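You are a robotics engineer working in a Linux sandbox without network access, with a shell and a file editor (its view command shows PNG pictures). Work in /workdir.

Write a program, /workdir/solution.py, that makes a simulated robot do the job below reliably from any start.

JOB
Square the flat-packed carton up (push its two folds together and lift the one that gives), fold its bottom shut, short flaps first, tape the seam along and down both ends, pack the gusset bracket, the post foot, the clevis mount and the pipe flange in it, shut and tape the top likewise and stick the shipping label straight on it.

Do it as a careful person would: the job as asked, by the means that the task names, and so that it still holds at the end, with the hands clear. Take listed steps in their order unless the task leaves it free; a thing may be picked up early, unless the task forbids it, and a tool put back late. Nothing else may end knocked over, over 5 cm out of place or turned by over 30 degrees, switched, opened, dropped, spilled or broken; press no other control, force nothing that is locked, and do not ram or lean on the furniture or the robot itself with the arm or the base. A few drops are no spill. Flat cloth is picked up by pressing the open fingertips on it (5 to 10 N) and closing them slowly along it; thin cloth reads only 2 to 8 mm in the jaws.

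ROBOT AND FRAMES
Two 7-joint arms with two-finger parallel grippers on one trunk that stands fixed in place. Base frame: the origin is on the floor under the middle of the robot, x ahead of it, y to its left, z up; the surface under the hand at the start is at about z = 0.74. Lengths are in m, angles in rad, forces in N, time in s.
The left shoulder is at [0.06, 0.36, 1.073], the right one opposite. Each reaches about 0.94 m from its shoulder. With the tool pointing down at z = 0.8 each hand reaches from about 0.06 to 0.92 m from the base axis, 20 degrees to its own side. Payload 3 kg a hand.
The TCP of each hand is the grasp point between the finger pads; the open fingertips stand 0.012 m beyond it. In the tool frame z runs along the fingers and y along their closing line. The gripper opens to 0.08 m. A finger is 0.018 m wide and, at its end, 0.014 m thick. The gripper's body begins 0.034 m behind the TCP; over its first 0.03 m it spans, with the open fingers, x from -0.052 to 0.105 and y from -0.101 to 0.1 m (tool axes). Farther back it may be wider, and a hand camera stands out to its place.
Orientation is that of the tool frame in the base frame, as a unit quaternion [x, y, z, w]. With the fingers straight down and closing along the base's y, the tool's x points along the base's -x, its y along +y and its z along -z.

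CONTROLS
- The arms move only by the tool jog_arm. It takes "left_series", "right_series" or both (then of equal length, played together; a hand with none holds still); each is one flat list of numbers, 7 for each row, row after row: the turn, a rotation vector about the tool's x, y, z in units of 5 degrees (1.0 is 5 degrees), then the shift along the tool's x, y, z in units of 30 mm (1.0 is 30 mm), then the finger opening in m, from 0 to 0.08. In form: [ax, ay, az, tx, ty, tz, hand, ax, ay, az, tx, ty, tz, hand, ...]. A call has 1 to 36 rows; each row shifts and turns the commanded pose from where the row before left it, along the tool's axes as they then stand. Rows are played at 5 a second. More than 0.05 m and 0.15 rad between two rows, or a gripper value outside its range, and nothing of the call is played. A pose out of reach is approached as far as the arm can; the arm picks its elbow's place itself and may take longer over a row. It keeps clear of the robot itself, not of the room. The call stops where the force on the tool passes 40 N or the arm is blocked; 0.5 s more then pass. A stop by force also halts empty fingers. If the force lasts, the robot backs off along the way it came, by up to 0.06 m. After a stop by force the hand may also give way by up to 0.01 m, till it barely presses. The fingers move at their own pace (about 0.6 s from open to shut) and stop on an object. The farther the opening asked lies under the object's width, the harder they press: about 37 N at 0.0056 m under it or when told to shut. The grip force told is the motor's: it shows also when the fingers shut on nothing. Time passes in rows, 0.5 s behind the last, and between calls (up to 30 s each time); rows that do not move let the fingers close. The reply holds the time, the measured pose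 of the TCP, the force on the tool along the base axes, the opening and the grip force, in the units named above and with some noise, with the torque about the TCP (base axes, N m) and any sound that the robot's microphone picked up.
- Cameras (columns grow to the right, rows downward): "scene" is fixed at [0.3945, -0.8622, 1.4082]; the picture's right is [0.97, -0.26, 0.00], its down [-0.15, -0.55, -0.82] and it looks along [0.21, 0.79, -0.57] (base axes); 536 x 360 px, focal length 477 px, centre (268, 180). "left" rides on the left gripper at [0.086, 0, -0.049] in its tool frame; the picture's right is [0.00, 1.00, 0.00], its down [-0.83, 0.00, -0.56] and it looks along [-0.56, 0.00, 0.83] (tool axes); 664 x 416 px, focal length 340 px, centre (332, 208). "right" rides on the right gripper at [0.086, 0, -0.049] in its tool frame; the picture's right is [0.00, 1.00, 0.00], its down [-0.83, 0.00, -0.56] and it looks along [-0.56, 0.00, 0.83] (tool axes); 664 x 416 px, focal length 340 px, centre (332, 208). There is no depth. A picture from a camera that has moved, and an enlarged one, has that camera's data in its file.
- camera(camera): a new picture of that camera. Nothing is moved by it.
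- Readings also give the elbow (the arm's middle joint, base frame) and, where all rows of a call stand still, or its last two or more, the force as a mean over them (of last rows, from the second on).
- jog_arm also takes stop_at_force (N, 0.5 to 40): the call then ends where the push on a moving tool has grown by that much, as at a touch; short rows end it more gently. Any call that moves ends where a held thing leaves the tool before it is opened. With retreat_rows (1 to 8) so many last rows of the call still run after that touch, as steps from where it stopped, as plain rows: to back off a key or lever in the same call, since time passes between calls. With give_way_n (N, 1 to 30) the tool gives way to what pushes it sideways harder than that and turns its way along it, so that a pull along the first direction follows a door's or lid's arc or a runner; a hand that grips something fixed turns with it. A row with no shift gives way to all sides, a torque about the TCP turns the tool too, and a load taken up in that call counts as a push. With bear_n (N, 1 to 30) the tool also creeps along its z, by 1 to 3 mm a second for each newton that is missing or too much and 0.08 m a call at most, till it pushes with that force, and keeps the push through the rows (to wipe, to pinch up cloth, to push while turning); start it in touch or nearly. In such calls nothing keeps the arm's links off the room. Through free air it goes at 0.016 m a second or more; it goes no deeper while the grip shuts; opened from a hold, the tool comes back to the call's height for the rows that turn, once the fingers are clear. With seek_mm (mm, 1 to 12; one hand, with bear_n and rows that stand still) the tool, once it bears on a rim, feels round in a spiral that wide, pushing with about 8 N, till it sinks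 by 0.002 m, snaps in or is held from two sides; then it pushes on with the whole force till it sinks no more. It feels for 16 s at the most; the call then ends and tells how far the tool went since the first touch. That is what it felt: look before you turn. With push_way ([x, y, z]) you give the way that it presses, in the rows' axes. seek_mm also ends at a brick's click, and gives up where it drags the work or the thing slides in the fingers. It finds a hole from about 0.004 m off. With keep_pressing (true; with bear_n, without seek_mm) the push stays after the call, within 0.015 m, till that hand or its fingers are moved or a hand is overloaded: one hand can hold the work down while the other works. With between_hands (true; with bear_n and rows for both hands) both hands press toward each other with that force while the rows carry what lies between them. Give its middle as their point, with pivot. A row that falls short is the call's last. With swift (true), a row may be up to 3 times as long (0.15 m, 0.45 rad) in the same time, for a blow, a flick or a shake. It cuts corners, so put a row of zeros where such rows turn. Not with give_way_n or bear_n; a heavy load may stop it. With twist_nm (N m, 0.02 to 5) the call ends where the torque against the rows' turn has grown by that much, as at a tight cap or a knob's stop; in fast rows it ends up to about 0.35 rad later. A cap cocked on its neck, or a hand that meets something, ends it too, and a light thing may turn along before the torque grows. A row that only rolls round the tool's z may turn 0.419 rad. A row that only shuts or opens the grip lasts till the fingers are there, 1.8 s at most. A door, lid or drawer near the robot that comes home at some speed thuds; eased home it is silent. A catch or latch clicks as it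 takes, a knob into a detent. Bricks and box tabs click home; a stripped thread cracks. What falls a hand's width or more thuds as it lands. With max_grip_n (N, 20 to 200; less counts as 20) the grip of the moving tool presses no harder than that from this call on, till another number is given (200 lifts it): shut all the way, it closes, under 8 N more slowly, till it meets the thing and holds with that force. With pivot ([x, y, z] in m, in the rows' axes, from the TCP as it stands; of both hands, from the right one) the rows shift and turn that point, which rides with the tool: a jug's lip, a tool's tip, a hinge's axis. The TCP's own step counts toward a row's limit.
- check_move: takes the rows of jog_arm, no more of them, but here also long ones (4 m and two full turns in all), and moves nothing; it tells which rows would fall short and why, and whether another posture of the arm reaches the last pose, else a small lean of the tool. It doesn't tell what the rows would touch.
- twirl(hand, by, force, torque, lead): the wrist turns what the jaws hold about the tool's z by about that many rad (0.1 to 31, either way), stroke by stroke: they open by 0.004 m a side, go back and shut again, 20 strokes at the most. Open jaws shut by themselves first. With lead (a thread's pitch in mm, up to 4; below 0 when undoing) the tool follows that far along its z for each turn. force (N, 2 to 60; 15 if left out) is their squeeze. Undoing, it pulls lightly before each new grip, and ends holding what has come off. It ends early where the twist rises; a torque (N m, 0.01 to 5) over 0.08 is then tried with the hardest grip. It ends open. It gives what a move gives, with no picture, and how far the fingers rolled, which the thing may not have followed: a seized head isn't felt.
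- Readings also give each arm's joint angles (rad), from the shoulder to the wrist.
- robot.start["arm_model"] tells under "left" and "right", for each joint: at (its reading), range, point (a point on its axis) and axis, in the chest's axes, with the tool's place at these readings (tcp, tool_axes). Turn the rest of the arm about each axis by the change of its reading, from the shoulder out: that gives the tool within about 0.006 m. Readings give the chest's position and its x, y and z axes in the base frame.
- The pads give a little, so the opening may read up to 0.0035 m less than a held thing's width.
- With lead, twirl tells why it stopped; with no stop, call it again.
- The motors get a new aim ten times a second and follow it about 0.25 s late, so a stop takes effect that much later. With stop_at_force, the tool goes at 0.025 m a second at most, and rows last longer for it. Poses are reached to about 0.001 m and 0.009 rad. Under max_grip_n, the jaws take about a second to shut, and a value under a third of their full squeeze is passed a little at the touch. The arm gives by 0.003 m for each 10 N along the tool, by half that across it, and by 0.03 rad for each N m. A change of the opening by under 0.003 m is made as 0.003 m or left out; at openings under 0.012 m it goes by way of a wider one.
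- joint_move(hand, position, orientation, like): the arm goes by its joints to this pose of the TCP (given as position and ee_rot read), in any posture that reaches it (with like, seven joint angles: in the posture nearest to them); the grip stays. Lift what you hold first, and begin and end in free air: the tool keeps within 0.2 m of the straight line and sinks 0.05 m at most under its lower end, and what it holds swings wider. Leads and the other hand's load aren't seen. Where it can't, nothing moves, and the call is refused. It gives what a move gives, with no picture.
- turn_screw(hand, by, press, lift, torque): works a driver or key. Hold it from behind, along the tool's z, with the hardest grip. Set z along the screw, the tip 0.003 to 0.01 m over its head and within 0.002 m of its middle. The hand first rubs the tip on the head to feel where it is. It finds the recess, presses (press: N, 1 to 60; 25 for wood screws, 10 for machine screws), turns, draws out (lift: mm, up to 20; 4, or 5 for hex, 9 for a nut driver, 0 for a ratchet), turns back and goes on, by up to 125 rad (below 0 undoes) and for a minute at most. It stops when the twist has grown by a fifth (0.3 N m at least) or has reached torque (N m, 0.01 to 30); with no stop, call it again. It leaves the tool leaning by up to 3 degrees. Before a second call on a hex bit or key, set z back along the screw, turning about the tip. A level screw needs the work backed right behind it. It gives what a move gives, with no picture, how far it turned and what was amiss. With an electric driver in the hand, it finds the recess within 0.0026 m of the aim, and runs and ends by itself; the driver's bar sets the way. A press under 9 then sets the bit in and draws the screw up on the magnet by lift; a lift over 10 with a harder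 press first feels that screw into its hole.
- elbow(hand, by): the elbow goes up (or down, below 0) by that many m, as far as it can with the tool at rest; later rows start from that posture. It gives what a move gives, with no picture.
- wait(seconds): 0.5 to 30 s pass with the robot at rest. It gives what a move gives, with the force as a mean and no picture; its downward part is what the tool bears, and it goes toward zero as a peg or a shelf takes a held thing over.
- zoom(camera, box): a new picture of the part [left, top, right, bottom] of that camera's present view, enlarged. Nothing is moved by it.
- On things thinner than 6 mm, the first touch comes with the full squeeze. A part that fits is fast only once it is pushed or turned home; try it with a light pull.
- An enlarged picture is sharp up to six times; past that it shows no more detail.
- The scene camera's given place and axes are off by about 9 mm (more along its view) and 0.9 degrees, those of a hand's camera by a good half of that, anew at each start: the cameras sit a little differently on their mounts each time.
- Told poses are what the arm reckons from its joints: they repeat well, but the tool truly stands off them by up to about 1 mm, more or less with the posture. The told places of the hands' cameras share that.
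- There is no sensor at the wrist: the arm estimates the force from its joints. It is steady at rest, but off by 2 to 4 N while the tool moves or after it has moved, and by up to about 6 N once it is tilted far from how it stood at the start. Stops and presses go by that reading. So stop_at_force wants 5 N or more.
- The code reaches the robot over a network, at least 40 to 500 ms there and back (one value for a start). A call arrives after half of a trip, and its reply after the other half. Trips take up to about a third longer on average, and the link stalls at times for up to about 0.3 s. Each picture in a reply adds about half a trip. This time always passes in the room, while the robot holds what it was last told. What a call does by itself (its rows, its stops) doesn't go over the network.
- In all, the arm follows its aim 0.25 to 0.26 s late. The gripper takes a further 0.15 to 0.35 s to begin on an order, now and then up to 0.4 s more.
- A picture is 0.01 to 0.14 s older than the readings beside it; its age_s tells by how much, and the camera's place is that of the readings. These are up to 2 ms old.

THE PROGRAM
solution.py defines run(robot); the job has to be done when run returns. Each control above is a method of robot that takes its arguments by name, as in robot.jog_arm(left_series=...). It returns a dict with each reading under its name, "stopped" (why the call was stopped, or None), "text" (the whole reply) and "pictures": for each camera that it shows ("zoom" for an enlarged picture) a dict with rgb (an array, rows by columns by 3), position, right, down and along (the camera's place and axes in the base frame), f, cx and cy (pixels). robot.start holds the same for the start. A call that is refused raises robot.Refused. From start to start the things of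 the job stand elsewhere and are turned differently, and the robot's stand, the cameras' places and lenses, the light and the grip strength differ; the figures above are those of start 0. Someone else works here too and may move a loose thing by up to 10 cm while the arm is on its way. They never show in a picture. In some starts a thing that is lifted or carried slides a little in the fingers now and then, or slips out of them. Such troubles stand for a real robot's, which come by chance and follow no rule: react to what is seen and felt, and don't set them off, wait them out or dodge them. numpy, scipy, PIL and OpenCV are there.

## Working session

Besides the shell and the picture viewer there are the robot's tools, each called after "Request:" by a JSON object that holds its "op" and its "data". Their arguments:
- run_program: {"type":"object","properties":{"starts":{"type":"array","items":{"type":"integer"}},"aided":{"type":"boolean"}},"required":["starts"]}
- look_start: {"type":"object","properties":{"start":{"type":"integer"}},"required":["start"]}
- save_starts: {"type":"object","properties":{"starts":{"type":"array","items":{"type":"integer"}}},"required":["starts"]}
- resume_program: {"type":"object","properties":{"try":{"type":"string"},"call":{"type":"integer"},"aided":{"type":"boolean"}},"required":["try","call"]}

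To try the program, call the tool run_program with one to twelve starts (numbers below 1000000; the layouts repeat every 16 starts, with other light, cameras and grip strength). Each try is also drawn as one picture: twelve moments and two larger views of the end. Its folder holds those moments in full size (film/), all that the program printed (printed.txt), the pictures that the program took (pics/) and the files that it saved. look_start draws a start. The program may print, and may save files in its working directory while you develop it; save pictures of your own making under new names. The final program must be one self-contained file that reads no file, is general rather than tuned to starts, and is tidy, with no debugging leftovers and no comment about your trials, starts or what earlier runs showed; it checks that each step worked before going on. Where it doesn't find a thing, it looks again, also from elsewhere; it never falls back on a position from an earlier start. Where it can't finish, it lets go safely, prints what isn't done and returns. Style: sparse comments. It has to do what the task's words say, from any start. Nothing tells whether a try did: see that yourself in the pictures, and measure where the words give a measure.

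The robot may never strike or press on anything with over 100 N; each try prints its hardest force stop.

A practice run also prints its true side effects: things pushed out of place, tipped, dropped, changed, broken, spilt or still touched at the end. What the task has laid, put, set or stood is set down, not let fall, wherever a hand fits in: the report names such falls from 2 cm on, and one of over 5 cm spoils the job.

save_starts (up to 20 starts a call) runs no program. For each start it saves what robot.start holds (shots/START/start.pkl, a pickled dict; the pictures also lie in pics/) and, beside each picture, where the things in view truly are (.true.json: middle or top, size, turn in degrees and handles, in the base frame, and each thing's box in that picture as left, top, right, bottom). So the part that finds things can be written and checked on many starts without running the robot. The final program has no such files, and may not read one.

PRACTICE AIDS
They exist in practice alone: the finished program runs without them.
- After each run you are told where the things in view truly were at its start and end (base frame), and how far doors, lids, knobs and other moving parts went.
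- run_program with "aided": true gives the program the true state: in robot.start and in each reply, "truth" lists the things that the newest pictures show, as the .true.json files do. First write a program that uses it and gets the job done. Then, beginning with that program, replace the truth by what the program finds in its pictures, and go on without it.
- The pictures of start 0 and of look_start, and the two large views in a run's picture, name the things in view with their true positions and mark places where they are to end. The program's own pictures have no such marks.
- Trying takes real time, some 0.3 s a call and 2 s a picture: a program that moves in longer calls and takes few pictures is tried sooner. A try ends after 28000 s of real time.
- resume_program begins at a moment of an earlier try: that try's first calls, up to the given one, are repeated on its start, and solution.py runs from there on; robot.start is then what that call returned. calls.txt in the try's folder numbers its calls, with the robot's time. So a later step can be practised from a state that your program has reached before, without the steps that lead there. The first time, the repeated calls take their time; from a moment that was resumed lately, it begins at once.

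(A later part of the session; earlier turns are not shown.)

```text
truly, at the start (base frame, m): flat-packed carton middle [0.634, -0.175, 0.742], turned -89.0 degrees; gusset bracket middle [0.526, 0.013, 0.759], turned -77.0 degrees; flat-packed carton inside top [0.59, -0.176, 0.818], turned -89.0 degrees; post foot middle [0.535, 0.144, 0.759], turned -133.0 degrees; clevis mount middle [0.638, 0.042, 0.759], turned -62.0 degrees; pipe flange middle [0.647, 0.166, 0.758], turned 52.0 degrees; shipping label middle [0.77, 0.075, 0.815], turned -108.0 degrees; small crate middle [0.71, 0.33, 0.777], turned 1.0 degrees; flat-packed carton back bottom flap middle [0.549, -0.326, 0.751], turned to 0.0 degrees (shut 90.0, open 0.0); flat-packed carton right bottom flap middle [0.553, -0.356, 0.744], turned to -0.0 degrees (shut 90.0, open 0.0); flat-packed carton back wall middle [0.637, -0.324, 0.751], turned to 178.0 degrees (shut 90.0, open 0.0); flat-packed carton front bottom flap middle [0.545, -0.177, 0.742], turned to 0.0 degrees (shut 90.0, open 0.0); flat-packed carton left bottom flap middle [0.549, -0.146, 0.748], turned to 0.0 degrees (shut 90.0, open 0.0); flat-packed carton right wall middle [0.638, -0.355, 0.744], turned to 2.0 degrees (shut 90.0, open 0.0); flat-packed carton left wall middle [0.634, -0.144, 0.748], turned to 2.0 degrees (shut 90.0, open 0.0); label feeder middle [0.795, 0.067, 0.777], turned -108.0 degrees
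truly, at the end (base frame, m): flat-packed carton middle [0.544, -0.248, 0.792], turned 151.0 degrees; shipping label middle [0.77, 0.075, 0.815], turned -108.0 degrees; flat-packed carton front top flap middle [0.563, -0.214, 0.843], turned to 90.2 degrees (shut 90.0, open 0.0); flat-packed carton right top flap middle [0.519, -0.144, 0.839], turned to 89.9 degrees (shut 90.0, open 0.0); flat-packed carton left top flap middle [0.638, -0.214, 0.839], turned to 89.9 degrees (shut 90.0, open 0.0); flat-packed carton back top flap middle [0.595, -0.144, 0.843], turned to 90.3 degrees (shut 90.0, open 0.0); flat-packed carton right wall middle [0.485, -0.127, 0.792], turned to 87.4 degrees (shut 90.0, open 0.0)
truly, parts that move: flat-packed carton back bottom flap turns from 90 (shut) to 0 (open) degrees: 0 at the start, -104.2 to 90.3 on the way, 90 at the end; flat-packed carton right bottom flap turns from 90 (shut) to 0 (open) degrees: -0 at the start, -9.8 to 122.8 on the way, 89.7 at the end; flat-packed carton back wall turns from 90 (shut) to 0 (open) degrees: 178 at the start, 45 to 178 on the way, 92.6 at the end; flat-packed carton front bottom flap turns from 90 (shut) to 0 (open) degrees: 0 at the start, -110.5 to 90.1 on the way, 90 at the end; flat-packed carton left bottom flap turns from 90 (shut) to 0 (open) degrees: 0 at the start, -9.5 to 118.5 on the way, 89.7 at the end; flat-packed carton right wall turns from 90 (shut) to 0 (open) degrees: 2 at the start, 2 to 135 on the way, 87.4 at the end; flat-packed carton left wall turns from 90 (shut) to 0 (open) degrees: 2 at the start, 2 to 135 on the way, 87.4 at the end; flat-packed carton back top flap turns from 90 (shut) to 0 (open) degrees: 0 at the start, -135.5 to 90.3 on the way, 90.3 at the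 end
Trying again: what was held has left the fingers
Interrupted: what was held has left the fingers
Trying again: the tape gun is not to be seen
Trying again: the tape gun is not to be seen
Stopped the tape gun is not to be seen

start 44: the program ran to its end; ended at 1116 s after 574 calls; force stops 0; side effects: none; picture: runs/079_start44/film.png
truly, at the start (base frame, m): flat-packed carton middle [0.49, -0.084, 0.742], turned -78.0 degrees; gusset bracket middle [0.54, 0.106, 0.759], turned -42.0 degrees; flat-packed carton inside top [0.446, -0.093, 0.818], turned -78.0 degrees; post foot middle [0.427, 0.19, 0.759], turned 157.0 degrees; clevis mount middle [0.383, 0.286, 0.759], turned -78.0 degrees; pipe flange middle [0.569, 0.214, 0.758], turned -164.0 degrees; shipping label middle [0.671, 0.179, 0.815], turned -112.0 degrees; small crate middle [0.61, 0.43, 0.777], turned 1.0 degrees; flat-packed carton back top flap middle [0.607, -0.213, 0.751], turned to 0.0 degrees (shut 90.0, open 0.0); flat-packed carton back wall middle [0.52, -0.23, 0.751], turned to 178.0 degrees (shut 90.0, open 0.0); flat-packed carton right top flap middle [0.61, -0.243, 0.744], turned to -0.0 degrees (shut 90.0, open 0.0); flat-packed carton right wall middle [0.526, -0.26, 0.744], turned to 2.0 degrees (shut 90.0, open 0.0); label feeder middle [0.695, 0.169, 0.777], turned -112.0 degrees; flat-packed carton front top flap middle [0.577, -0.066, 0.742], turned to 0.0 degrees (shut 90.0, open 0.0); flat-packed carton left top flap middle [0.567, -0.037, 0.748], turned to 0.0 degrees (shut 90.0, open 0.0); flat-packed carton left wall middle [0.484, -0.054, 0.748], turned to 2.0 degrees (shut 90.0, open 0.0)
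truly, at the end (base frame, m): flat-packed carton middle [0.525, -0.207, 0.792], turned 151.0 degrees; shipping label middle [0.571, -0.105, 0.845], turned -119.0 degrees; flat-packed carton right top flap middle [0.5, -0.103, 0.839], turned to 89.8 degrees (shut 90.0, open 0.0); flat-packed carton back top flap middle [0.575, -0.102, 0.843], turned to 90.1 degrees (shut 90.0, open 0.0); red tape gun middle [0.564, -0.441, 0.769], turned 16.0 degrees; flat-packed carton right wall middle [0.466, -0.086, 0.792], turned to 87.5 degrees (shut 90.0, open 0.0); flat-packed carton back wall middle [0.593, -0.069, 0.792], turned to 92.5 degrees (shut 90.0, open 0.0); flat-packed carton front top flap middle [0.544, -0.173, 0.843], turned to 90.1 degrees (shut 90.0, open 0.0); flat-packed carton left top flap middle [0.619, -0.172, 0.839], turned to 89.8 degrees (shut 90.0, open 0.0); label feeder middle [0.695, 0.169, 0.777], turned -112.0 degrees; flat-packed carton left wall middle [0.653, -0.189, 0.792], turned to 87.5 degrees (shut 90.0, open 0.0)
truly, parts that move: flat-packed carton back top flap turns from 90 (shut) to 0 (open) degrees: 0 at the start, -133.6 to 90.3 on the way, 90.1 at the end; flat-packed carton back wall turns from 90 (shut) to 0 (open) degrees: 178 at the start, 45 to 178 on the way, 92.5 at the end; flat-packed carton right top flap turns from 90 (shut) to 0 (open) degrees: -0 at the start, -129.3 to 119.1 on the way, 89.8 at the end; flat-packed carton right wall turns from 90 (shut) to 0 (open) degrees: 2 at the start, 2 to 135 on the way, 87.5 at the end; flat-packed carton front top flap turns from 90 (shut) to 0 (open) degrees: 0 at the start, -136.7 to 90.3 on the way, 90.1 at the end; flat-packed carton left top flap turns from 90 (shut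) to 0 (open) degrees: 0 at the start, -141.8 to 121.3 on the way, 89.8 at the end; flat-packed carton left wall turns from 90 (shut) to 0 (open) degrees: 2 at the start, 2 to 135 on the way, 87.5 at the end; flat-packed carton back bottom flap turns from 90 (shut) to 0 (open) degrees: 0 at the start, -108.4 to 90.3 on the way, 90 at the end
Trying again: the tape does not go down both ends

start 43: the program ran to its end; ended at 1095 s after 570 calls; force stops 0; side effects: none; picture: runs/079_start43/film.png
truly, at the start (base frame, m): flat-packed carton middle [0.628, -0.218, 0.742], turned -91.0 degrees; gusset bracket middle [0.644, 0.065, 0.759], turned 132.0 degrees; flat-packed carton inside top [0.583, -0.218, 0.818], turned -91.0 degrees; post foot middle [0.529, 0.161, 0.759], turned 168.0 degrees; clevis mount middle [0.707, 0.173, 0.759], turned 125.0 degrees; pipe flange middle [0.538, 0.019, 0.758], turned 30.0 degrees; shipping label middle [0.79, 0.044, 0.815], turned -121.0 degrees; flat-packed carton left bottom flap middle [0.543, -0.187, 0.748], turned to 0.0 degrees (shut 90.0, open 0.0); flat-packed carton front bottom flap middle [0.539, -0.217, 0.742], turned to 0.0 degrees (shut 90.0, open 0.0); flat-packed carton left wall middle [0.628, -0.188, 0.748], turned to 2.0 degrees (shut 90.0, open 0.0); flat-packed carton back bottom flap middle [0.537, -0.367, 0.751], turned to 0.0 degrees (shut 90.0, open 0.0); flat-packed carton right bottom flap middle [0.541, -0.397, 0.744], turned to -0.0 degrees (shut 90.0, open 0.0); flat-packed carton back wall middle [0.626, -0.368, 0.751], turned to 178.0 degrees (shut 90.0, open 0.0); flat-packed carton left top flap middle [0.713, -0.189, 0.748], turned to 0.0 degrees (shut 90.0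, open 0.0); flat-packed carton front top flap middle [0.717, -0.219, 0.742], turned to 0.0 degrees (shut 90.0, open 0.0); flat-packed carton right wall middle [0.626, -0.398, 0.744], turned to 2.0 degrees (shut 90.0, open 0.0)
truly, at the end (base frame, m): flat-packed carton middle [0.547, -0.247, 0.792], turned 152.0 degrees; gusset bracket middle [0.606, -0.234, 0.766], turned -117.0 degrees; flat-packed carton inside top [0.583, -0.18, 0.748], turned 152.0 degrees; post foot middle [0.557, -0.118, 0.766], turned 151.0 degrees; clevis mount middle [0.673, -0.001, 0.759], turned 92.0 degrees; pipe flange middle [0.529, -0.172, 0.765], turned 2.0 degrees; shipping label middle [0.79, 0.044, 0.815], turned -121.0 degrees; small crate middle [0.71, 0.33, 0.777], turned 1.0 degrees; flat-packed carton front top flap middle [0.53, -0.278, 0.857], turned to -68.9 degrees (shut 90.0, open 0.0); flat-packed carton back top flap middle [0.631, -0.078, 0.857], turned to -68.0 degrees (shut 90.0, open 0.0); flat-packed carton left top flap middle [0.707, -0.245, 0.85], turned to -73.2 degrees (shut 90.0, open 0.0); red tape gun middle [0.672, -0.612, 0.769], turned -3.0 degrees; flat-packed carton right top flap middle [0.455, -0.112, 0.855], turned to -65.8 degrees (shut 90.0, open 0.0); flat-packed carton left wall middle [0.675, -0.229, 0.792], turned to 87.4 degrees (shut 90.0, open 0.0); label feeder middle [0.813, 0.03, 0.777], turned -121.0 degrees; flat-packed carton back wall middle [0.614, -0.109, 0.792], turned to 92.6 degrees (shut 90.0, open 0.0)
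truly, parts that move: flat-packed carton left bottom flap turns from 90 (shut) to 0 (open) degrees: 0 at the start, -10.1 to 119.4 on the way, 89.7 at the end; flat-packed carton front bottom flap turns from 90 (shut) to 0 (open) degrees: 0 at the start, -108.6 to 90.3 on the way, 90 at the end; flat-packed carton left wall turns from 90 (shut) to 0 (open) degrees: 2 at the start, 2 to 135 on the way, 87.4 at the end; flat-packed carton back bottom flap turns from 90 (shut) to 0 (open) degrees: 0 at the start, -105.3 to 90.3 on the way, 90 at the end; flat-packed carton right bottom flap turns from 90 (shut) to 0 (open) degrees: -0 at the start, -9.7 to 120.8 on the way, 89.7 at the end; flat-packed carton back wall turns from 90 (shut) to 0 (open) degrees: 178 at the start, 45 to 178 on the way, 92.6 at the end; flat-packed carton left top flap turns from 90 (shut) to 0 (open) degrees: 0 at the start, -142.2 to 0 on the way, -73.2 at the end; flat-packed carton front top flap turns from 90 (shut) to 0 (open) degrees: 0 at the start, -134.8 to 1.9 on the way, -68.9 at the end
Trying again: the tape does not go down both ends
Trying again: what was held has left the fingers
Trying again: there is no room to grip the clevis mount
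Trying again: there is no room to grip the clevis mount
Trying again: there is no room to grip the clevis mount
Trying again: there is no room to grip the clevis mount
Trying again: there is no room to grip the clevis mount
Trying again: there is no room to grip the clevis mount
Trying again: there is no room to grip the clevis mount
Stopped there is no room to grip the clevis mount

start 49: the program ran to its end; ended at 597 s after 311 calls; force stops 1, the hardest at 40 N; side effects: none; picture: runs/079_start49/film.png
truly, at the start (base frame, m): flat-packed carton middle [0.672, -0.034, 0.742], turned -107.0 degrees; gusset bracket middle [0.438, 0.126, 0.759], turned -109.0 degrees; flat-packed carton inside top [0.63, -0.021, 0.818], turned -107.0 degrees; post foot middle [0.491, 0.256, 0.759], turned -90.0 degrees; clevis mount middle [0.549, 0.155, 0.759], turned -163.0 degrees; pipe flange middle [0.582, 0.275, 0.758], turned -107.0 degrees; shipping label middle [0.684, 0.221, 0.815], turned -109.0 degrees; flat-packed carton back bottom flap middle [0.544, -0.152, 0.751], turned to 0.0 degrees (shut 90.0, open 0.0); flat-packed carton back wall middle [0.629, -0.178, 0.751], turned to 178.0 degrees (shut 90.0, open 0.0); flat-packed carton front bottom flap middle [0.587, -0.008, 0.742], turned to 0.0 degrees (shut 90.0, open 0.0); flat-packed carton left bottom flap middle [0.6, 0.019, 0.748], turned to 0.0 degrees (shut 90.0, open 0.0); flat-packed carton left wall middle [0.681, -0.005, 0.748], turned to 2.0 degrees (shut 90.0, open 0.0); flat-packed carton back top flap middle [0.714, -0.203, 0.751], turned to 0.0 degrees (shut 90.0, open 0.0); small crate middle [0.66, 0.43, 0.777], turned 1.0 degrees; label feeder middle [0.708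, 0.213, 0.777], turned -109.0 degrees; flat-packed carton front top flap middle [0.757, -0.06, 0.742], turned to 0.0 degrees (shut 90.0, open 0.0)
truly, at the end (base frame, m): flat-packed carton middle [0.571, -0.224, 0.866], turned -27.0 degrees; gusset bracket middle [0.438, 0.126, 0.759], turned -109.0 degrees; flat-packed carton inside top [0.606, -0.156, 0.911], turned -27.0 degrees; post foot middle [0.491, 0.256, 0.759], turned -90.0 degrees; clevis mount middle [0.549, 0.155, 0.759], turned -163.0 degrees; pipe flange middle [0.582, 0.275, 0.758], turned -107.0 degrees; shipping label middle [0.684, 0.221, 0.815], turned -109.0 degrees; flat-packed carton front bottom flap middle [0.588, -0.191, 0.917], turned to 90.3 degrees (shut 90.0, open 0.0); flat-packed carton left bottom flap middle [0.547, -0.128, 0.913], turned to 90.0 degrees (shut 90.0, open 0.0); flat-packed carton back bottom flap middle [0.629, -0.125, 0.917], turned to 90.3 degrees (shut 90.0, open 0.0); flat-packed carton left wall middle [0.514, -0.109, 0.866], turned to 87.4 degrees (shut 90.0, open 0.0); flat-packed carton right bottom flap middle [0.671, -0.188, 0.913], turned to 90.0 degrees (shut 90.0, open 0.0); flat-packed carton back wall middle [0.647, -0.091, 0.866], turned to 92.6 degrees (shut 90.0, open 0.0); flat-packed carton right wall middle [0.704, -0.207, 0.866], turned to 87.4 degrees (shut 90.0, open 0.0); flat-packed carton front top flap middle [0.571, -0.224, 0.778], turned to 0.2 degrees (shut 90.0, open 0.0); flat-packed carton left top flap middle [0.513, -0.108, 0.782], turned to -1.2 degrees (shut 90.0, open 0.0)
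truly, parts that move: flat-packed carton back bottom flap turns from 90 (shut) to 0 (open) degrees: 0 at the start, -106 to 90.3 on the way, 90.3 at the end; flat-packed carton back wall turns from 90 (shut) to 0 (open) degrees: 178 at the start, 45 to 178 on the way, 92.6 at the end; flat-packed carton front bottom flap turns from 90 (shut) to 0 (open) degrees: 0 at the start, -108.4 to 90.3 on the way, 90.3 at the end; flat-packed carton left bottom flap turns from 90 (shut) to 0 (open) degrees: 0 at the start, -9.4 to 121 on the way, 90 at the end; flat-packed carton left wall turns from 90 (shut) to 0 (open) degrees: 2 at the start, 2 to 135 on the way, 87.4 at the end; flat-packed carton back top flap turns from 90 (shut) to 0 (open) degrees: 0 at the start, -0.5 to 1.6 on the way, 1.6 at the end; flat-packed carton front top flap turns from 90 (shut) to 0 (open) degrees: 0 at the start, 0 to 2.2 on the way, 0.2 at the end; flat-packed carton left top flap turns from 90 (shut) to 0 (open) degrees: 0 at the start, -1.3 to 0 on the way, -1.2 at the end
Trying again: stopped in row 3 (left hand): the force on the tool passed its limit at 40 N (the readings are from after the stop); the commanded pose is now the measured one
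Interrupted: what was held has left the fingers
Trying again: the tape gun is not to be seen
Trying again: the tape gun is not to be seen
Stopped the tape gun is not to be seen

start 51: the program ran to its end; ended at 1018 s after 565 calls; force stops 1, the hardest at 40 N; side effects: none; picture: runs/079_start51/film.png
truly, at the start (base frame, m): flat-packed carton middle [0.69, -0.175, 0.742], turned -90.0 degrees; gusset bracket middle [0.562, -0.014, 0.759], turned 142.0 degrees; flat-packed carton inside top [0.645, -0.175, 0.818], turned -90.0 degrees; post foot middle [0.532, 0.078, 0.759], turned -94.0 degrees; clevis mount middle [0.701, 0.037, 0.759], turned 71.0 degrees; pipe flange middle [0.702, 0.151, 0.758], turned 138.0 degrees; shipping label middle [0.8, 0.06, 0.815], turned -90.0 degrees; flat-packed carton left bottom flap middle [0.605, -0.145, 0.748], turned to 0.0 degrees (shut 90.0, open 0.0); flat-packed carton front bottom flap middle [0.601, -0.175, 0.742], turned to 0.0 degrees (shut 90.0, open 0.0); flat-packed carton back bottom flap middle [0.601, -0.325, 0.751], turned to 0.0 degrees (shut 90.0, open 0.0); small crate middle [0.76, 0.33, 0.777], turned 1.0 degrees; flat-packed carton right bottom flap middle [0.605, -0.355, 0.744], turned to -0.0 degrees (shut 90.0, open 0.0); flat-packed carton left wall middle [0.69, -0.145, 0.748], turned to 2.0 degrees (shut 90.0, open 0.0); flat-packed carton back wall middle [0.69, -0.325, 0.751], turned to 178.0 degrees (shut 90.0, open 0.0); flat-packed carton right wall middle [0.69, -0.355, 0.744], turned to 2.0 degrees (shut 90.0, open 0.0); label feeder middle [0.826, 0.06, 0.777], turned -90.0 degrees
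truly, at the end (base frame, m): flat-packed carton middle [0.553, -0.251, 0.792], turned 152.0 degrees; shipping label middle [0.601, -0.151, 0.845], turned -118.0 degrees; flat-packed carton right top flap middle [0.527, -0.148, 0.839], turned to 89.8 degrees (shut 90.0, open 0.0); flat-packed carton back top flap middle [0.602, -0.146, 0.843], turned to 90.1 degrees (shut 90.0, open 0.0); flat-packed carton right wall middle [0.492, -0.131, 0.792], turned to 87.4 degrees (shut 90.0, open 0.0); flat-packed carton back wall middle [0.62, -0.112, 0.792], turned to 92.6 degrees (shut 90.0, open 0.0); flat-packed carton front top flap middle [0.571, -0.217, 0.843], turned to 90.1 degrees (shut 90.0, open 0.0); red tape gun middle [0.715, -0.574, 0.769], turned 4.0 degrees; flat-packed carton left top flap middle [0.646, -0.215, 0.839], turned to 89.8 degrees (shut 90.0, open 0.0); flat-packed carton left wall middle [0.681, -0.231, 0.792], turned to 87.4 degrees (shut 90.0, open 0.0)
truly, parts that move: flat-packed carton left bottom flap turns from 90 (shut) to 0 (open) degrees: 0 at the start, -9.4 to 119.8 on the way, 89.7 at the end; flat-packed carton front bottom flap turns from 90 (shut) to 0 (open) degrees: 0 at the start, -108.5 to 90.2 on the way, 90 at the end; flat-packed carton back bottom flap turns from 90 (shut) to 0 (open) degrees: 0 at the start, -106.4 to 90.3 on the way, 90 at the end; flat-packed carton right bottom flap turns from 90 (shut) to 0 (open) degrees: -0 at the start, -9.7 to 120.1 on the way, 89.7 at the end; flat-packed carton left wall turns from 90 (shut) to 0 (open) degrees: 2 at the start, 2 to 135 on the way, 87.4 at the end; flat-packed carton back wall turns from 90 (shut) to 0 (open) degrees: 178 at the start, 45 to 178 on the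 way, 92.6 at the end; flat-packed carton right wall turns from 90 (shut) to 0 (open) degrees: 2 at the start, 2 to 135 on the way, 87.4 at the end; flat-packed carton left top flap turns from 90 (shut) to 0 (open) degrees: 0 at the start, -137.3 to 120.4 on the way, 89.8 at the end
Trying again: stopped in row 4 (left hand): the force on the tool passed its limit at 40 N (the readings are from after the stop); the commanded pose is now the measured one
Trying again: the clevis mount is not gripped

start 52: the program ran to its end; ended at 1140 s after 531 calls; force stops 0; side effects: none; picture: runs/079_start52/film.png
truly, at the start (base frame, m): flat-packed carton middle [0.64, -0.175, 0.742], turned -90.0 degrees; gusset bracket middle [0.53, 0.03, 0.759], turned -82.0 degrees; flat-packed carton inside top [0.595, -0.175, 0.818], turned -90.0 degrees; post foot middle [0.493, 0.117, 0.759], turned 104.0 degrees; clevis mount middle [0.632, -0.028, 0.759], turned 145.0 degrees; pipe flange middle [0.615, 0.126, 0.758], turned -143.0 degrees; shipping label middle [0.75, 0.06, 0.815], turned -90.0 degrees; flat-packed carton back bottom flap middle [0.551, -0.325, 0.751], turned to 0.0 degrees (shut 90.0, open 0.0); label feeder middle [0.776, 0.06, 0.777], turned -90.0 degrees; small crate middle [0.71, 0.33, 0.777], turned 1.0 degrees; flat-packed carton right bottom flap middle [0.555, -0.355, 0.744], turned to -0.0 degrees (shut 90.0, open 0.0); flat-packed carton front bottom flap middle [0.551, -0.175, 0.742], turned to 0.0 degrees (shut 90.0, open 0.0); flat-packed carton back wall middle [0.64, -0.325, 0.751], turned to 178.0 degrees (shut 90.0, open 0.0); flat-packed carton left bottom flap middle [0.555, -0.145, 0.748], turned to 0.0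 degrees (shut 90.0, open 0.0); flat-packed carton right wall middle [0.64, -0.355, 0.744], turned to 2.0 degrees (shut 90.0, open 0.0); flat-packed carton left wall middle [0.64, -0.145, 0.748], turned to 2.0 degrees (shut 90.0, open 0.0)
truly, at the end (base frame, m): flat-packed carton middle [0.54, -0.246, 0.792], turned 151.0 degrees; shipping label middle [0.586, -0.142, 0.845], turned -119.0 degrees; flat-packed carton right top flap middle [0.515, -0.142, 0.839], turned to 89.8 degrees (shut 90.0, open 0.0); flat-packed carton back top flap middle [0.59, -0.142, 0.843], turned to 90.1 degrees (shut 90.0, open 0.0); flat-packed carton right wall middle [0.481, -0.125, 0.792], turned to 87.4 degrees (shut 90.0, open 0.0); flat-packed carton back wall middle [0.609, -0.108, 0.792], turned to 92.6 degrees (shut 90.0, open 0.0); flat-packed carton front top flap middle [0.559, -0.212, 0.843], turned to 90.1 degrees (shut 90.0, open 0.0); red tape gun middle [0.666, -0.571, 0.769], turned 5.0 degrees; flat-packed carton left top flap middle [0.634, -0.211, 0.839], turned to 89.8 degrees (shut 90.0, open 0.0); flat-packed carton left wall middle [0.668, -0.228, 0.792], turned to 87.4 degrees (shut 90.0, open 0.0); label feeder middle [0.776, 0.06, 0.777], turned -90.0 degrees
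truly, parts that move: flat-packed carton back bottom flap turns from 90 (shut) to 0 (open) degrees: 0 at the start, -106.1 to 90.2 on the way, 90 at the end; flat-packed carton right bottom flap turns from 90 (shut) to 0 (open) degrees: -0 at the start, -10 to 121.7 on the way, 89.7 at the end; flat-packed carton front bottom flap turns from 90 (shut) to 0 (open) degrees: 0 at the start, -108.3 to 90.3 on the way, 90 at the end; flat-packed carton back wall turns from 90 (shut) to 0 (open) degrees: 178 at the start, 45 to 178 on the way, 92.6 at the end; flat-packed carton left bottom flap turns from 90 (shut) to 0 (open) degrees: 0 at the start, -9.2 to 118 on the way, 89.7 at the end; flat-packed carton right wall turns from 90 (shut) to 0 (open) degrees: 2 at the start, 2 to 135 on the way, 87.4 at the end; flat-packed carton left wall turns from 90 (shut) to 0 (open) degrees: 2 at the start, 2 to 135 on the way, 87.4 at the end; flat-packed carton back top flap turns from 90 (shut) to 0 (open) degrees: 0 at the start, -133.1 to 90.3 on the way, 90.1 at the end

start 54: the program ran to its end; ended at 1107 s after 561 calls; force stops 0; side effects: none; picture: runs/079_start54/film.png
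truly, at the start (base frame, m): flat-packed carton middle [0.698, -0.265, 0.742], turned -92.0 degrees; gusset bracket middle [0.568, -0.095, 0.759], turned -64.0 degrees; flat-packed carton inside top [0.654, -0.264, 0.818], turned -92.0 degrees; post foot middle [0.543, 0.14, 0.759], turned 73.0 degrees; clevis mount middle [0.675, -0.034, 0.759], turned 133.0 degrees; pipe flange middle [0.665, 0.134, 0.758], turned -115.0 degrees; shipping label middle [0.783, 0.034, 0.815], turned -94.0 degrees; flat-packed carton back bottom flap middle [0.605, -0.412, 0.751], turned to 0.0 degrees (shut 90.0, open 0.0); flat-packed carton front bottom flap middle [0.61, -0.263, 0.742], turned to 0.0 degrees (shut 90.0, open 0.0); flat-packed carton back wall middle [0.693, -0.415, 0.751], turned to 178.0 degrees (shut 90.0, open 0.0); small crate middle [0.76, 0.33, 0.777], turned 1.0 degrees; flat-packed carton left bottom flap middle [0.615, -0.233, 0.748], turned to 0.0 degrees (shut 90.0, open 0.0); label feeder middle [0.809, 0.032, 0.777], turned -94.0 degrees; flat-packed carton left wall middle [0.699, -0.235, 0.748], turned to 2.0 degrees (shut 90.0, open 0.0); flat-packed carton back top flap middle [0.782, -0.418, 0.751], turned to 0.0 degrees (shut 90.0, open 0.0); flat-packed carton front top flap middle [0.787, -0.268, 0.742], turned to 0.0 degrees (shut 90.0, open 0.0)
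truly, at the end (base frame, m): flat-packed carton middle [0.555, -0.248, 0.792], turned 150.0 degrees; shipping label middle [0.608, -0.151, 0.845], turned -121.0 degrees; flat-packed carton right top flap middle [0.532, -0.145, 0.839], turned to 89.8 degrees (shut 90.0, open 0.0); flat-packed carton back top flap middle [0.607, -0.145, 0.843], turned to 90.1 degrees (shut 90.0, open 0.0); flat-packed carton right wall middle [0.498, -0.127, 0.792], turned to 87.4 degrees (shut 90.0, open 0.0); flat-packed carton back wall middle [0.626, -0.112, 0.792], turned to 92.6 degrees (shut 90.0, open 0.0); flat-packed carton front top flap middle [0.574, -0.215, 0.843], turned to 90.1 degrees (shut 90.0, open 0.0); red tape gun middle [0.75, -0.576, 0.769], turned -17.0 degrees; flat-packed carton left top flap middle [0.65, -0.216, 0.839], turned to 89.8 degrees (shut 90.0, open 0.0); flat-packed carton left wall middle [0.683, -0.233, 0.792], turned to 87.4 degrees (shut 90.0, open 0.0)
truly, parts that move: flat-packed carton back bottom flap turns from 90 (shut) to 0 (open) degrees: 0 at the start, -105.3 to 90.3 on the way, 90 at the end; flat-packed carton front bottom flap turns from 90 (shut) to 0 (open) degrees: 0 at the start, -107.6 to 90.2 on the way, 90 at the end; flat-packed carton back wall turns from 90 (shut) to 0 (open) degrees: 178 at the start, 45 to 178 on the way, 92.6 at the end; flat-packed carton left bottom flap turns from 90 (shut) to 0 (open) degrees: 0 at the start, -9.5 to 119 on the way, 89.7 at the end; flat-packed carton left wall turns from 90 (shut) to 0 (open) degrees: 2 at the start, 2 to 135 on the way, 87.4 at the end; flat-packed carton back top flap turns from 90 (shut) to 0 (open) degrees: 0 at the start, -135.7 to 90.3 on the way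, 90.1 at the end; flat-packed carton front top flap turns from 90 (shut) to 0 (open) degrees: 0 at the start, -133.9 to 90.3 on the way, 90.1 at the end; flat-packed carton left top flap turns from 90 (shut) to 0 (open) degrees: 0 at the start, -142.2 to 122.3 on the way, 89.8 at the end
Trying again: what was held has left the fingers
Interrupted: what was held has left the fingers

start 56: the program ran to its end; ended at 1193 s after 554 calls; force stops 0; side effects: none; picture: runs/079_start56/film.png
truly, at the start (base frame, m): flat-packed carton middle [0.679, -0.186, 0.742], turned -74.0 degrees; gusset bracket middle [0.573, 0.014, 0.759], turned -21.0 degrees; flat-packed carton inside top [0.636, -0.198, 0.818], turned -74.0 degrees; post foot middle [0.592, 0.158, 0.759], turned 40.0 degrees; clevis mount middle [0.666, -0.028, 0.759], turned -165.0 degrees; pipe flange middle [0.695, 0.098, 0.758], turned 47.0 degrees; shipping label middle [0.843, 0.016, 0.815], turned -68.0 degrees; flat-packed carton back bottom flap middle [0.634, -0.355, 0.751], turned to 0.0 degrees (shut 90.0, open 0.0); flat-packed carton front bottom flap middle [0.593, -0.21, 0.742], turned to 0.0 degrees (shut 90.0, open 0.0); flat-packed carton left bottom flap middle [0.589, -0.18, 0.748], turned to 0.0 degrees (shut 90.0, open 0.0); flat-packed carton back wall middle [0.72, -0.331, 0.751], turned to 178.0 degrees (shut 90.0, open 0.0); flat-packed carton left wall middle [0.671, -0.157, 0.748], turned to 2.0 degrees (shut 90.0, open 0.0); flat-packed carton back top flap middle [0.805, -0.306, 0.751], turned to 0.0 degrees (shut 90.0, open 0.0); flat-packed carton front top flap middle [0.765, -0.162, 0.742], turned to 0.0 degrees (shut 90.0, open 0.0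); flat-packed carton left top flap middle [0.753, -0.134, 0.748], turned to 0.0 degrees (shut 90.0, open 0.0); small crate middle [0.76, 0.33, 0.777], turned 1.0 degrees
truly, at the end (base frame, m): flat-packed carton middle [0.555, -0.248, 0.792], turned 151.0 degrees; shipping label middle [0.612, -0.151, 0.846], turned -119.0 degrees; flat-packed carton right top flap middle [0.53, -0.144, 0.839], turned to 89.7 degrees (shut 90.0, open 0.0); flat-packed carton back top flap middle [0.606, -0.144, 0.843], turned to 90.0 degrees (shut 90.0, open 0.0); flat-packed carton right wall middle [0.496, -0.127, 0.792], turned to 87.4 degrees (shut 90.0, open 0.0); red tape gun middle [0.694, -0.545, 0.769], turned 22.0 degrees; flat-packed carton back wall middle [0.624, -0.111, 0.792], turned to 92.6 degrees (shut 90.0, open 0.0); flat-packed carton front top flap middle [0.574, -0.215, 0.843], turned to 90.0 degrees (shut 90.0, open 0.0); flat-packed carton left top flap middle [0.649, -0.214, 0.839], turned to 89.7 degrees (shut 90.0, open 0.0); flat-packed carton left wall middle [0.683, -0.231, 0.792], turned to 87.4 degrees (shut 90.0, open 0.0)
truly, parts that move: flat-packed carton back bottom flap turns from 90 (shut) to 0 (open) degrees: 0 at the start, -105.6 to 90.3 on the way, 90 at the end; flat-packed carton front bottom flap turns from 90 (shut) to 0 (open) degrees: 0 at the start, -108.2 to 90 on the way, 90 at the end; flat-packed carton left bottom flap turns from 90 (shut) to 0 (open) degrees: 0 at the start, -9.7 to 120.7 on the way, 89.7 at the end; flat-packed carton back wall turns from 90 (shut) to 0 (open) degrees: 178 at the start, 45 to 178 on the way, 92.6 at the end; flat-packed carton left wall turns from 90 (shut) to 0 (open) degrees: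 2 at the start, 2 to 135 on the way, 87.4 at the end; flat-packed carton back top flap turns from 90 (shut) to 0 (open) degrees: 0 at the start, -135.8 to 90.3 on the way, 90 at the end; flat-packed carton front top flap turns from 90 (shut) to 0 (open) degrees: 0 at the start, -133 to 90.3 on the way, 90 at the end; flat-packed carton left top flap turns from 90 (shut) to 0 (open) degrees: 0 at the start, -140.3 to 120.5 on the way, 89.7 at the end
Trying again: the clevis mount is not where it was

start 62: the program ran to its end; ended at 236 s after 156 calls; force stops 0; side effects: none; picture: runs/079_start62/film.png
truly, at the start (base frame, m): flat-packed carton middle [0.54, -0.125, 0.742], turned -90.0 degrees; gusset bracket middle [0.389, 0.055, 0.759], turned 108.0 degrees; flat-packed carton inside top [0.495, -0.125, 0.818], turned -90.0 degrees; post foot middle [0.435, 0.19, 0.759], turned -96.0 degrees; clevis mount middle [0.52, 0.044, 0.759], turned -106.0 degrees; pipe flange middle [0.547, 0.165, 0.758], turned 87.0 degrees; shipping label middle [0.65, 0.11, 0.815], turned -90.0 degrees; small crate middle [0.61, 0.38, 0.777], turned 1.0 degrees; flat-packed carton back wall middle [0.54, -0.275, 0.751], turned to 178.0 degrees (shut 90.0, open 0.0); flat-packed carton right wall middle [0.54, -0.305, 0.744], turned to 2.0 degrees (shut 90.0, open 0.0); flat-packed carton back top flap middle [0.629, -0.275, 0.751], turned to 0.0 degrees (shut 90.0, open 0.0); flat-packed carton back bottom flap middle [0.451, -0.275, 0.751], turned to 0.0 degrees (shut 90.0, open 0.0); flat-packed carton right top flap middle [0.625, -0.305, 0.744], turned to -0.0 degrees (shut 90.0, open 0.0); label feeder middle [0.676, 0.11, 0.777], turned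 -90.0 degrees; flat-packed carton right bottom flap middle [0.455, -0.305, 0.744], turned to -0.0 degrees (shut 90.0, open 0.0); flat-packed carton left wall middle [0.54, -0.095, 0.748], turned to 2.0 degrees (shut 90.0, open 0.0)
truly, at the end (base frame, m): flat-packed carton middle [0.496, -0.157, 0.742], turned -57.0 degrees; gusset bracket middle [0.391, 0.076, 0.759], turned -7.0 degrees; flat-packed carton inside top [0.458, -0.182, 0.818], turned -57.0 degrees; post foot middle [0.435, 0.19, 0.759], turned -96.0 degrees; clevis mount middle [0.483, 0.091, 0.759], turned -90.0 degrees; pipe flange middle [0.547, 0.165, 0.758], turned 87.0 degrees; shipping label middle [0.65, 0.11, 0.815], turned -90.0 degrees; red tape gun middle [0.564, -0.523, 0.769], turned 5.0 degrees; flat-packed carton back bottom flap middle [0.492, -0.314, 0.822], turned to 0.0 degrees (shut 90.0, open 0.0); flat-packed carton right bottom flap middle [0.519, -0.346, 0.78], turned to -0.0 degrees (shut 90.0, open 0.0); flat-packed carton back wall middle [0.567, -0.265, 0.822], turned to 149.3 degrees (shut 90.0, open 0.0); label feeder middle [0.676, 0.11, 0.777], turned -90.0 degrees; small crate middle [0.61, 0.38, 0.777], turned 1.0 degrees; flat-packed carton right wall middle [0.59, -0.299, 0.78], turned to 30.7 degrees (shut 90.0, open 0.0); small crate middle [0.63, -0.765, 0.777], turned -2.0 degrees; flat-packed carton left top flap middle [0.544, -0.076, 0.784], turned to 0.0 degrees (shut 90.0, open 0.0)
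truly, parts that move: flat-packed carton back wall turns from 90 (shut) to 0 (open) degrees: 178 at the start, 149.2 to 178 on the way, 149.3 at the end; flat-packed carton right wall turns from 90 (shut) to 0 (open) degrees: 2 at the start, 2 to 30.8 on the way, 30.7 at the end; flat-packed carton back top flap turns from 90 (shut) to 0 (open) degrees: 0 at the start, 0 to 0 on the way, 0 at the end; flat-packed carton back bottom flap turns from 90 (shut) to 0 (open) degrees: 0 at the start, 0 to 0 on the way, 0 at the end; flat-packed carton right top flap turns from 90 (shut) to 0 (open) degrees: -0 at the start, -0 to -0 on the way, -0 at the end; flat-packed carton right bottom flap turns from 90 (shut) to 0 (open) degrees: -0 at the start, -0 to -0 on the way, -0 at the end; flat-packed carton left wall turns from 90 (shut) to 0 (open) degrees: 2 at the start, 2 to 30.8 on the way, 30.7 at the end; flat-packed carton front top flap turns from 90 (shut) to 0 (open) degrees: 0 at the start, 0 to 0.1 on the way, 0.1 at the end
Trying again: the right arm finds no way
Trying again: the right arm finds no way
Trying again: the right arm finds no way
Stopped the right arm finds no way
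```

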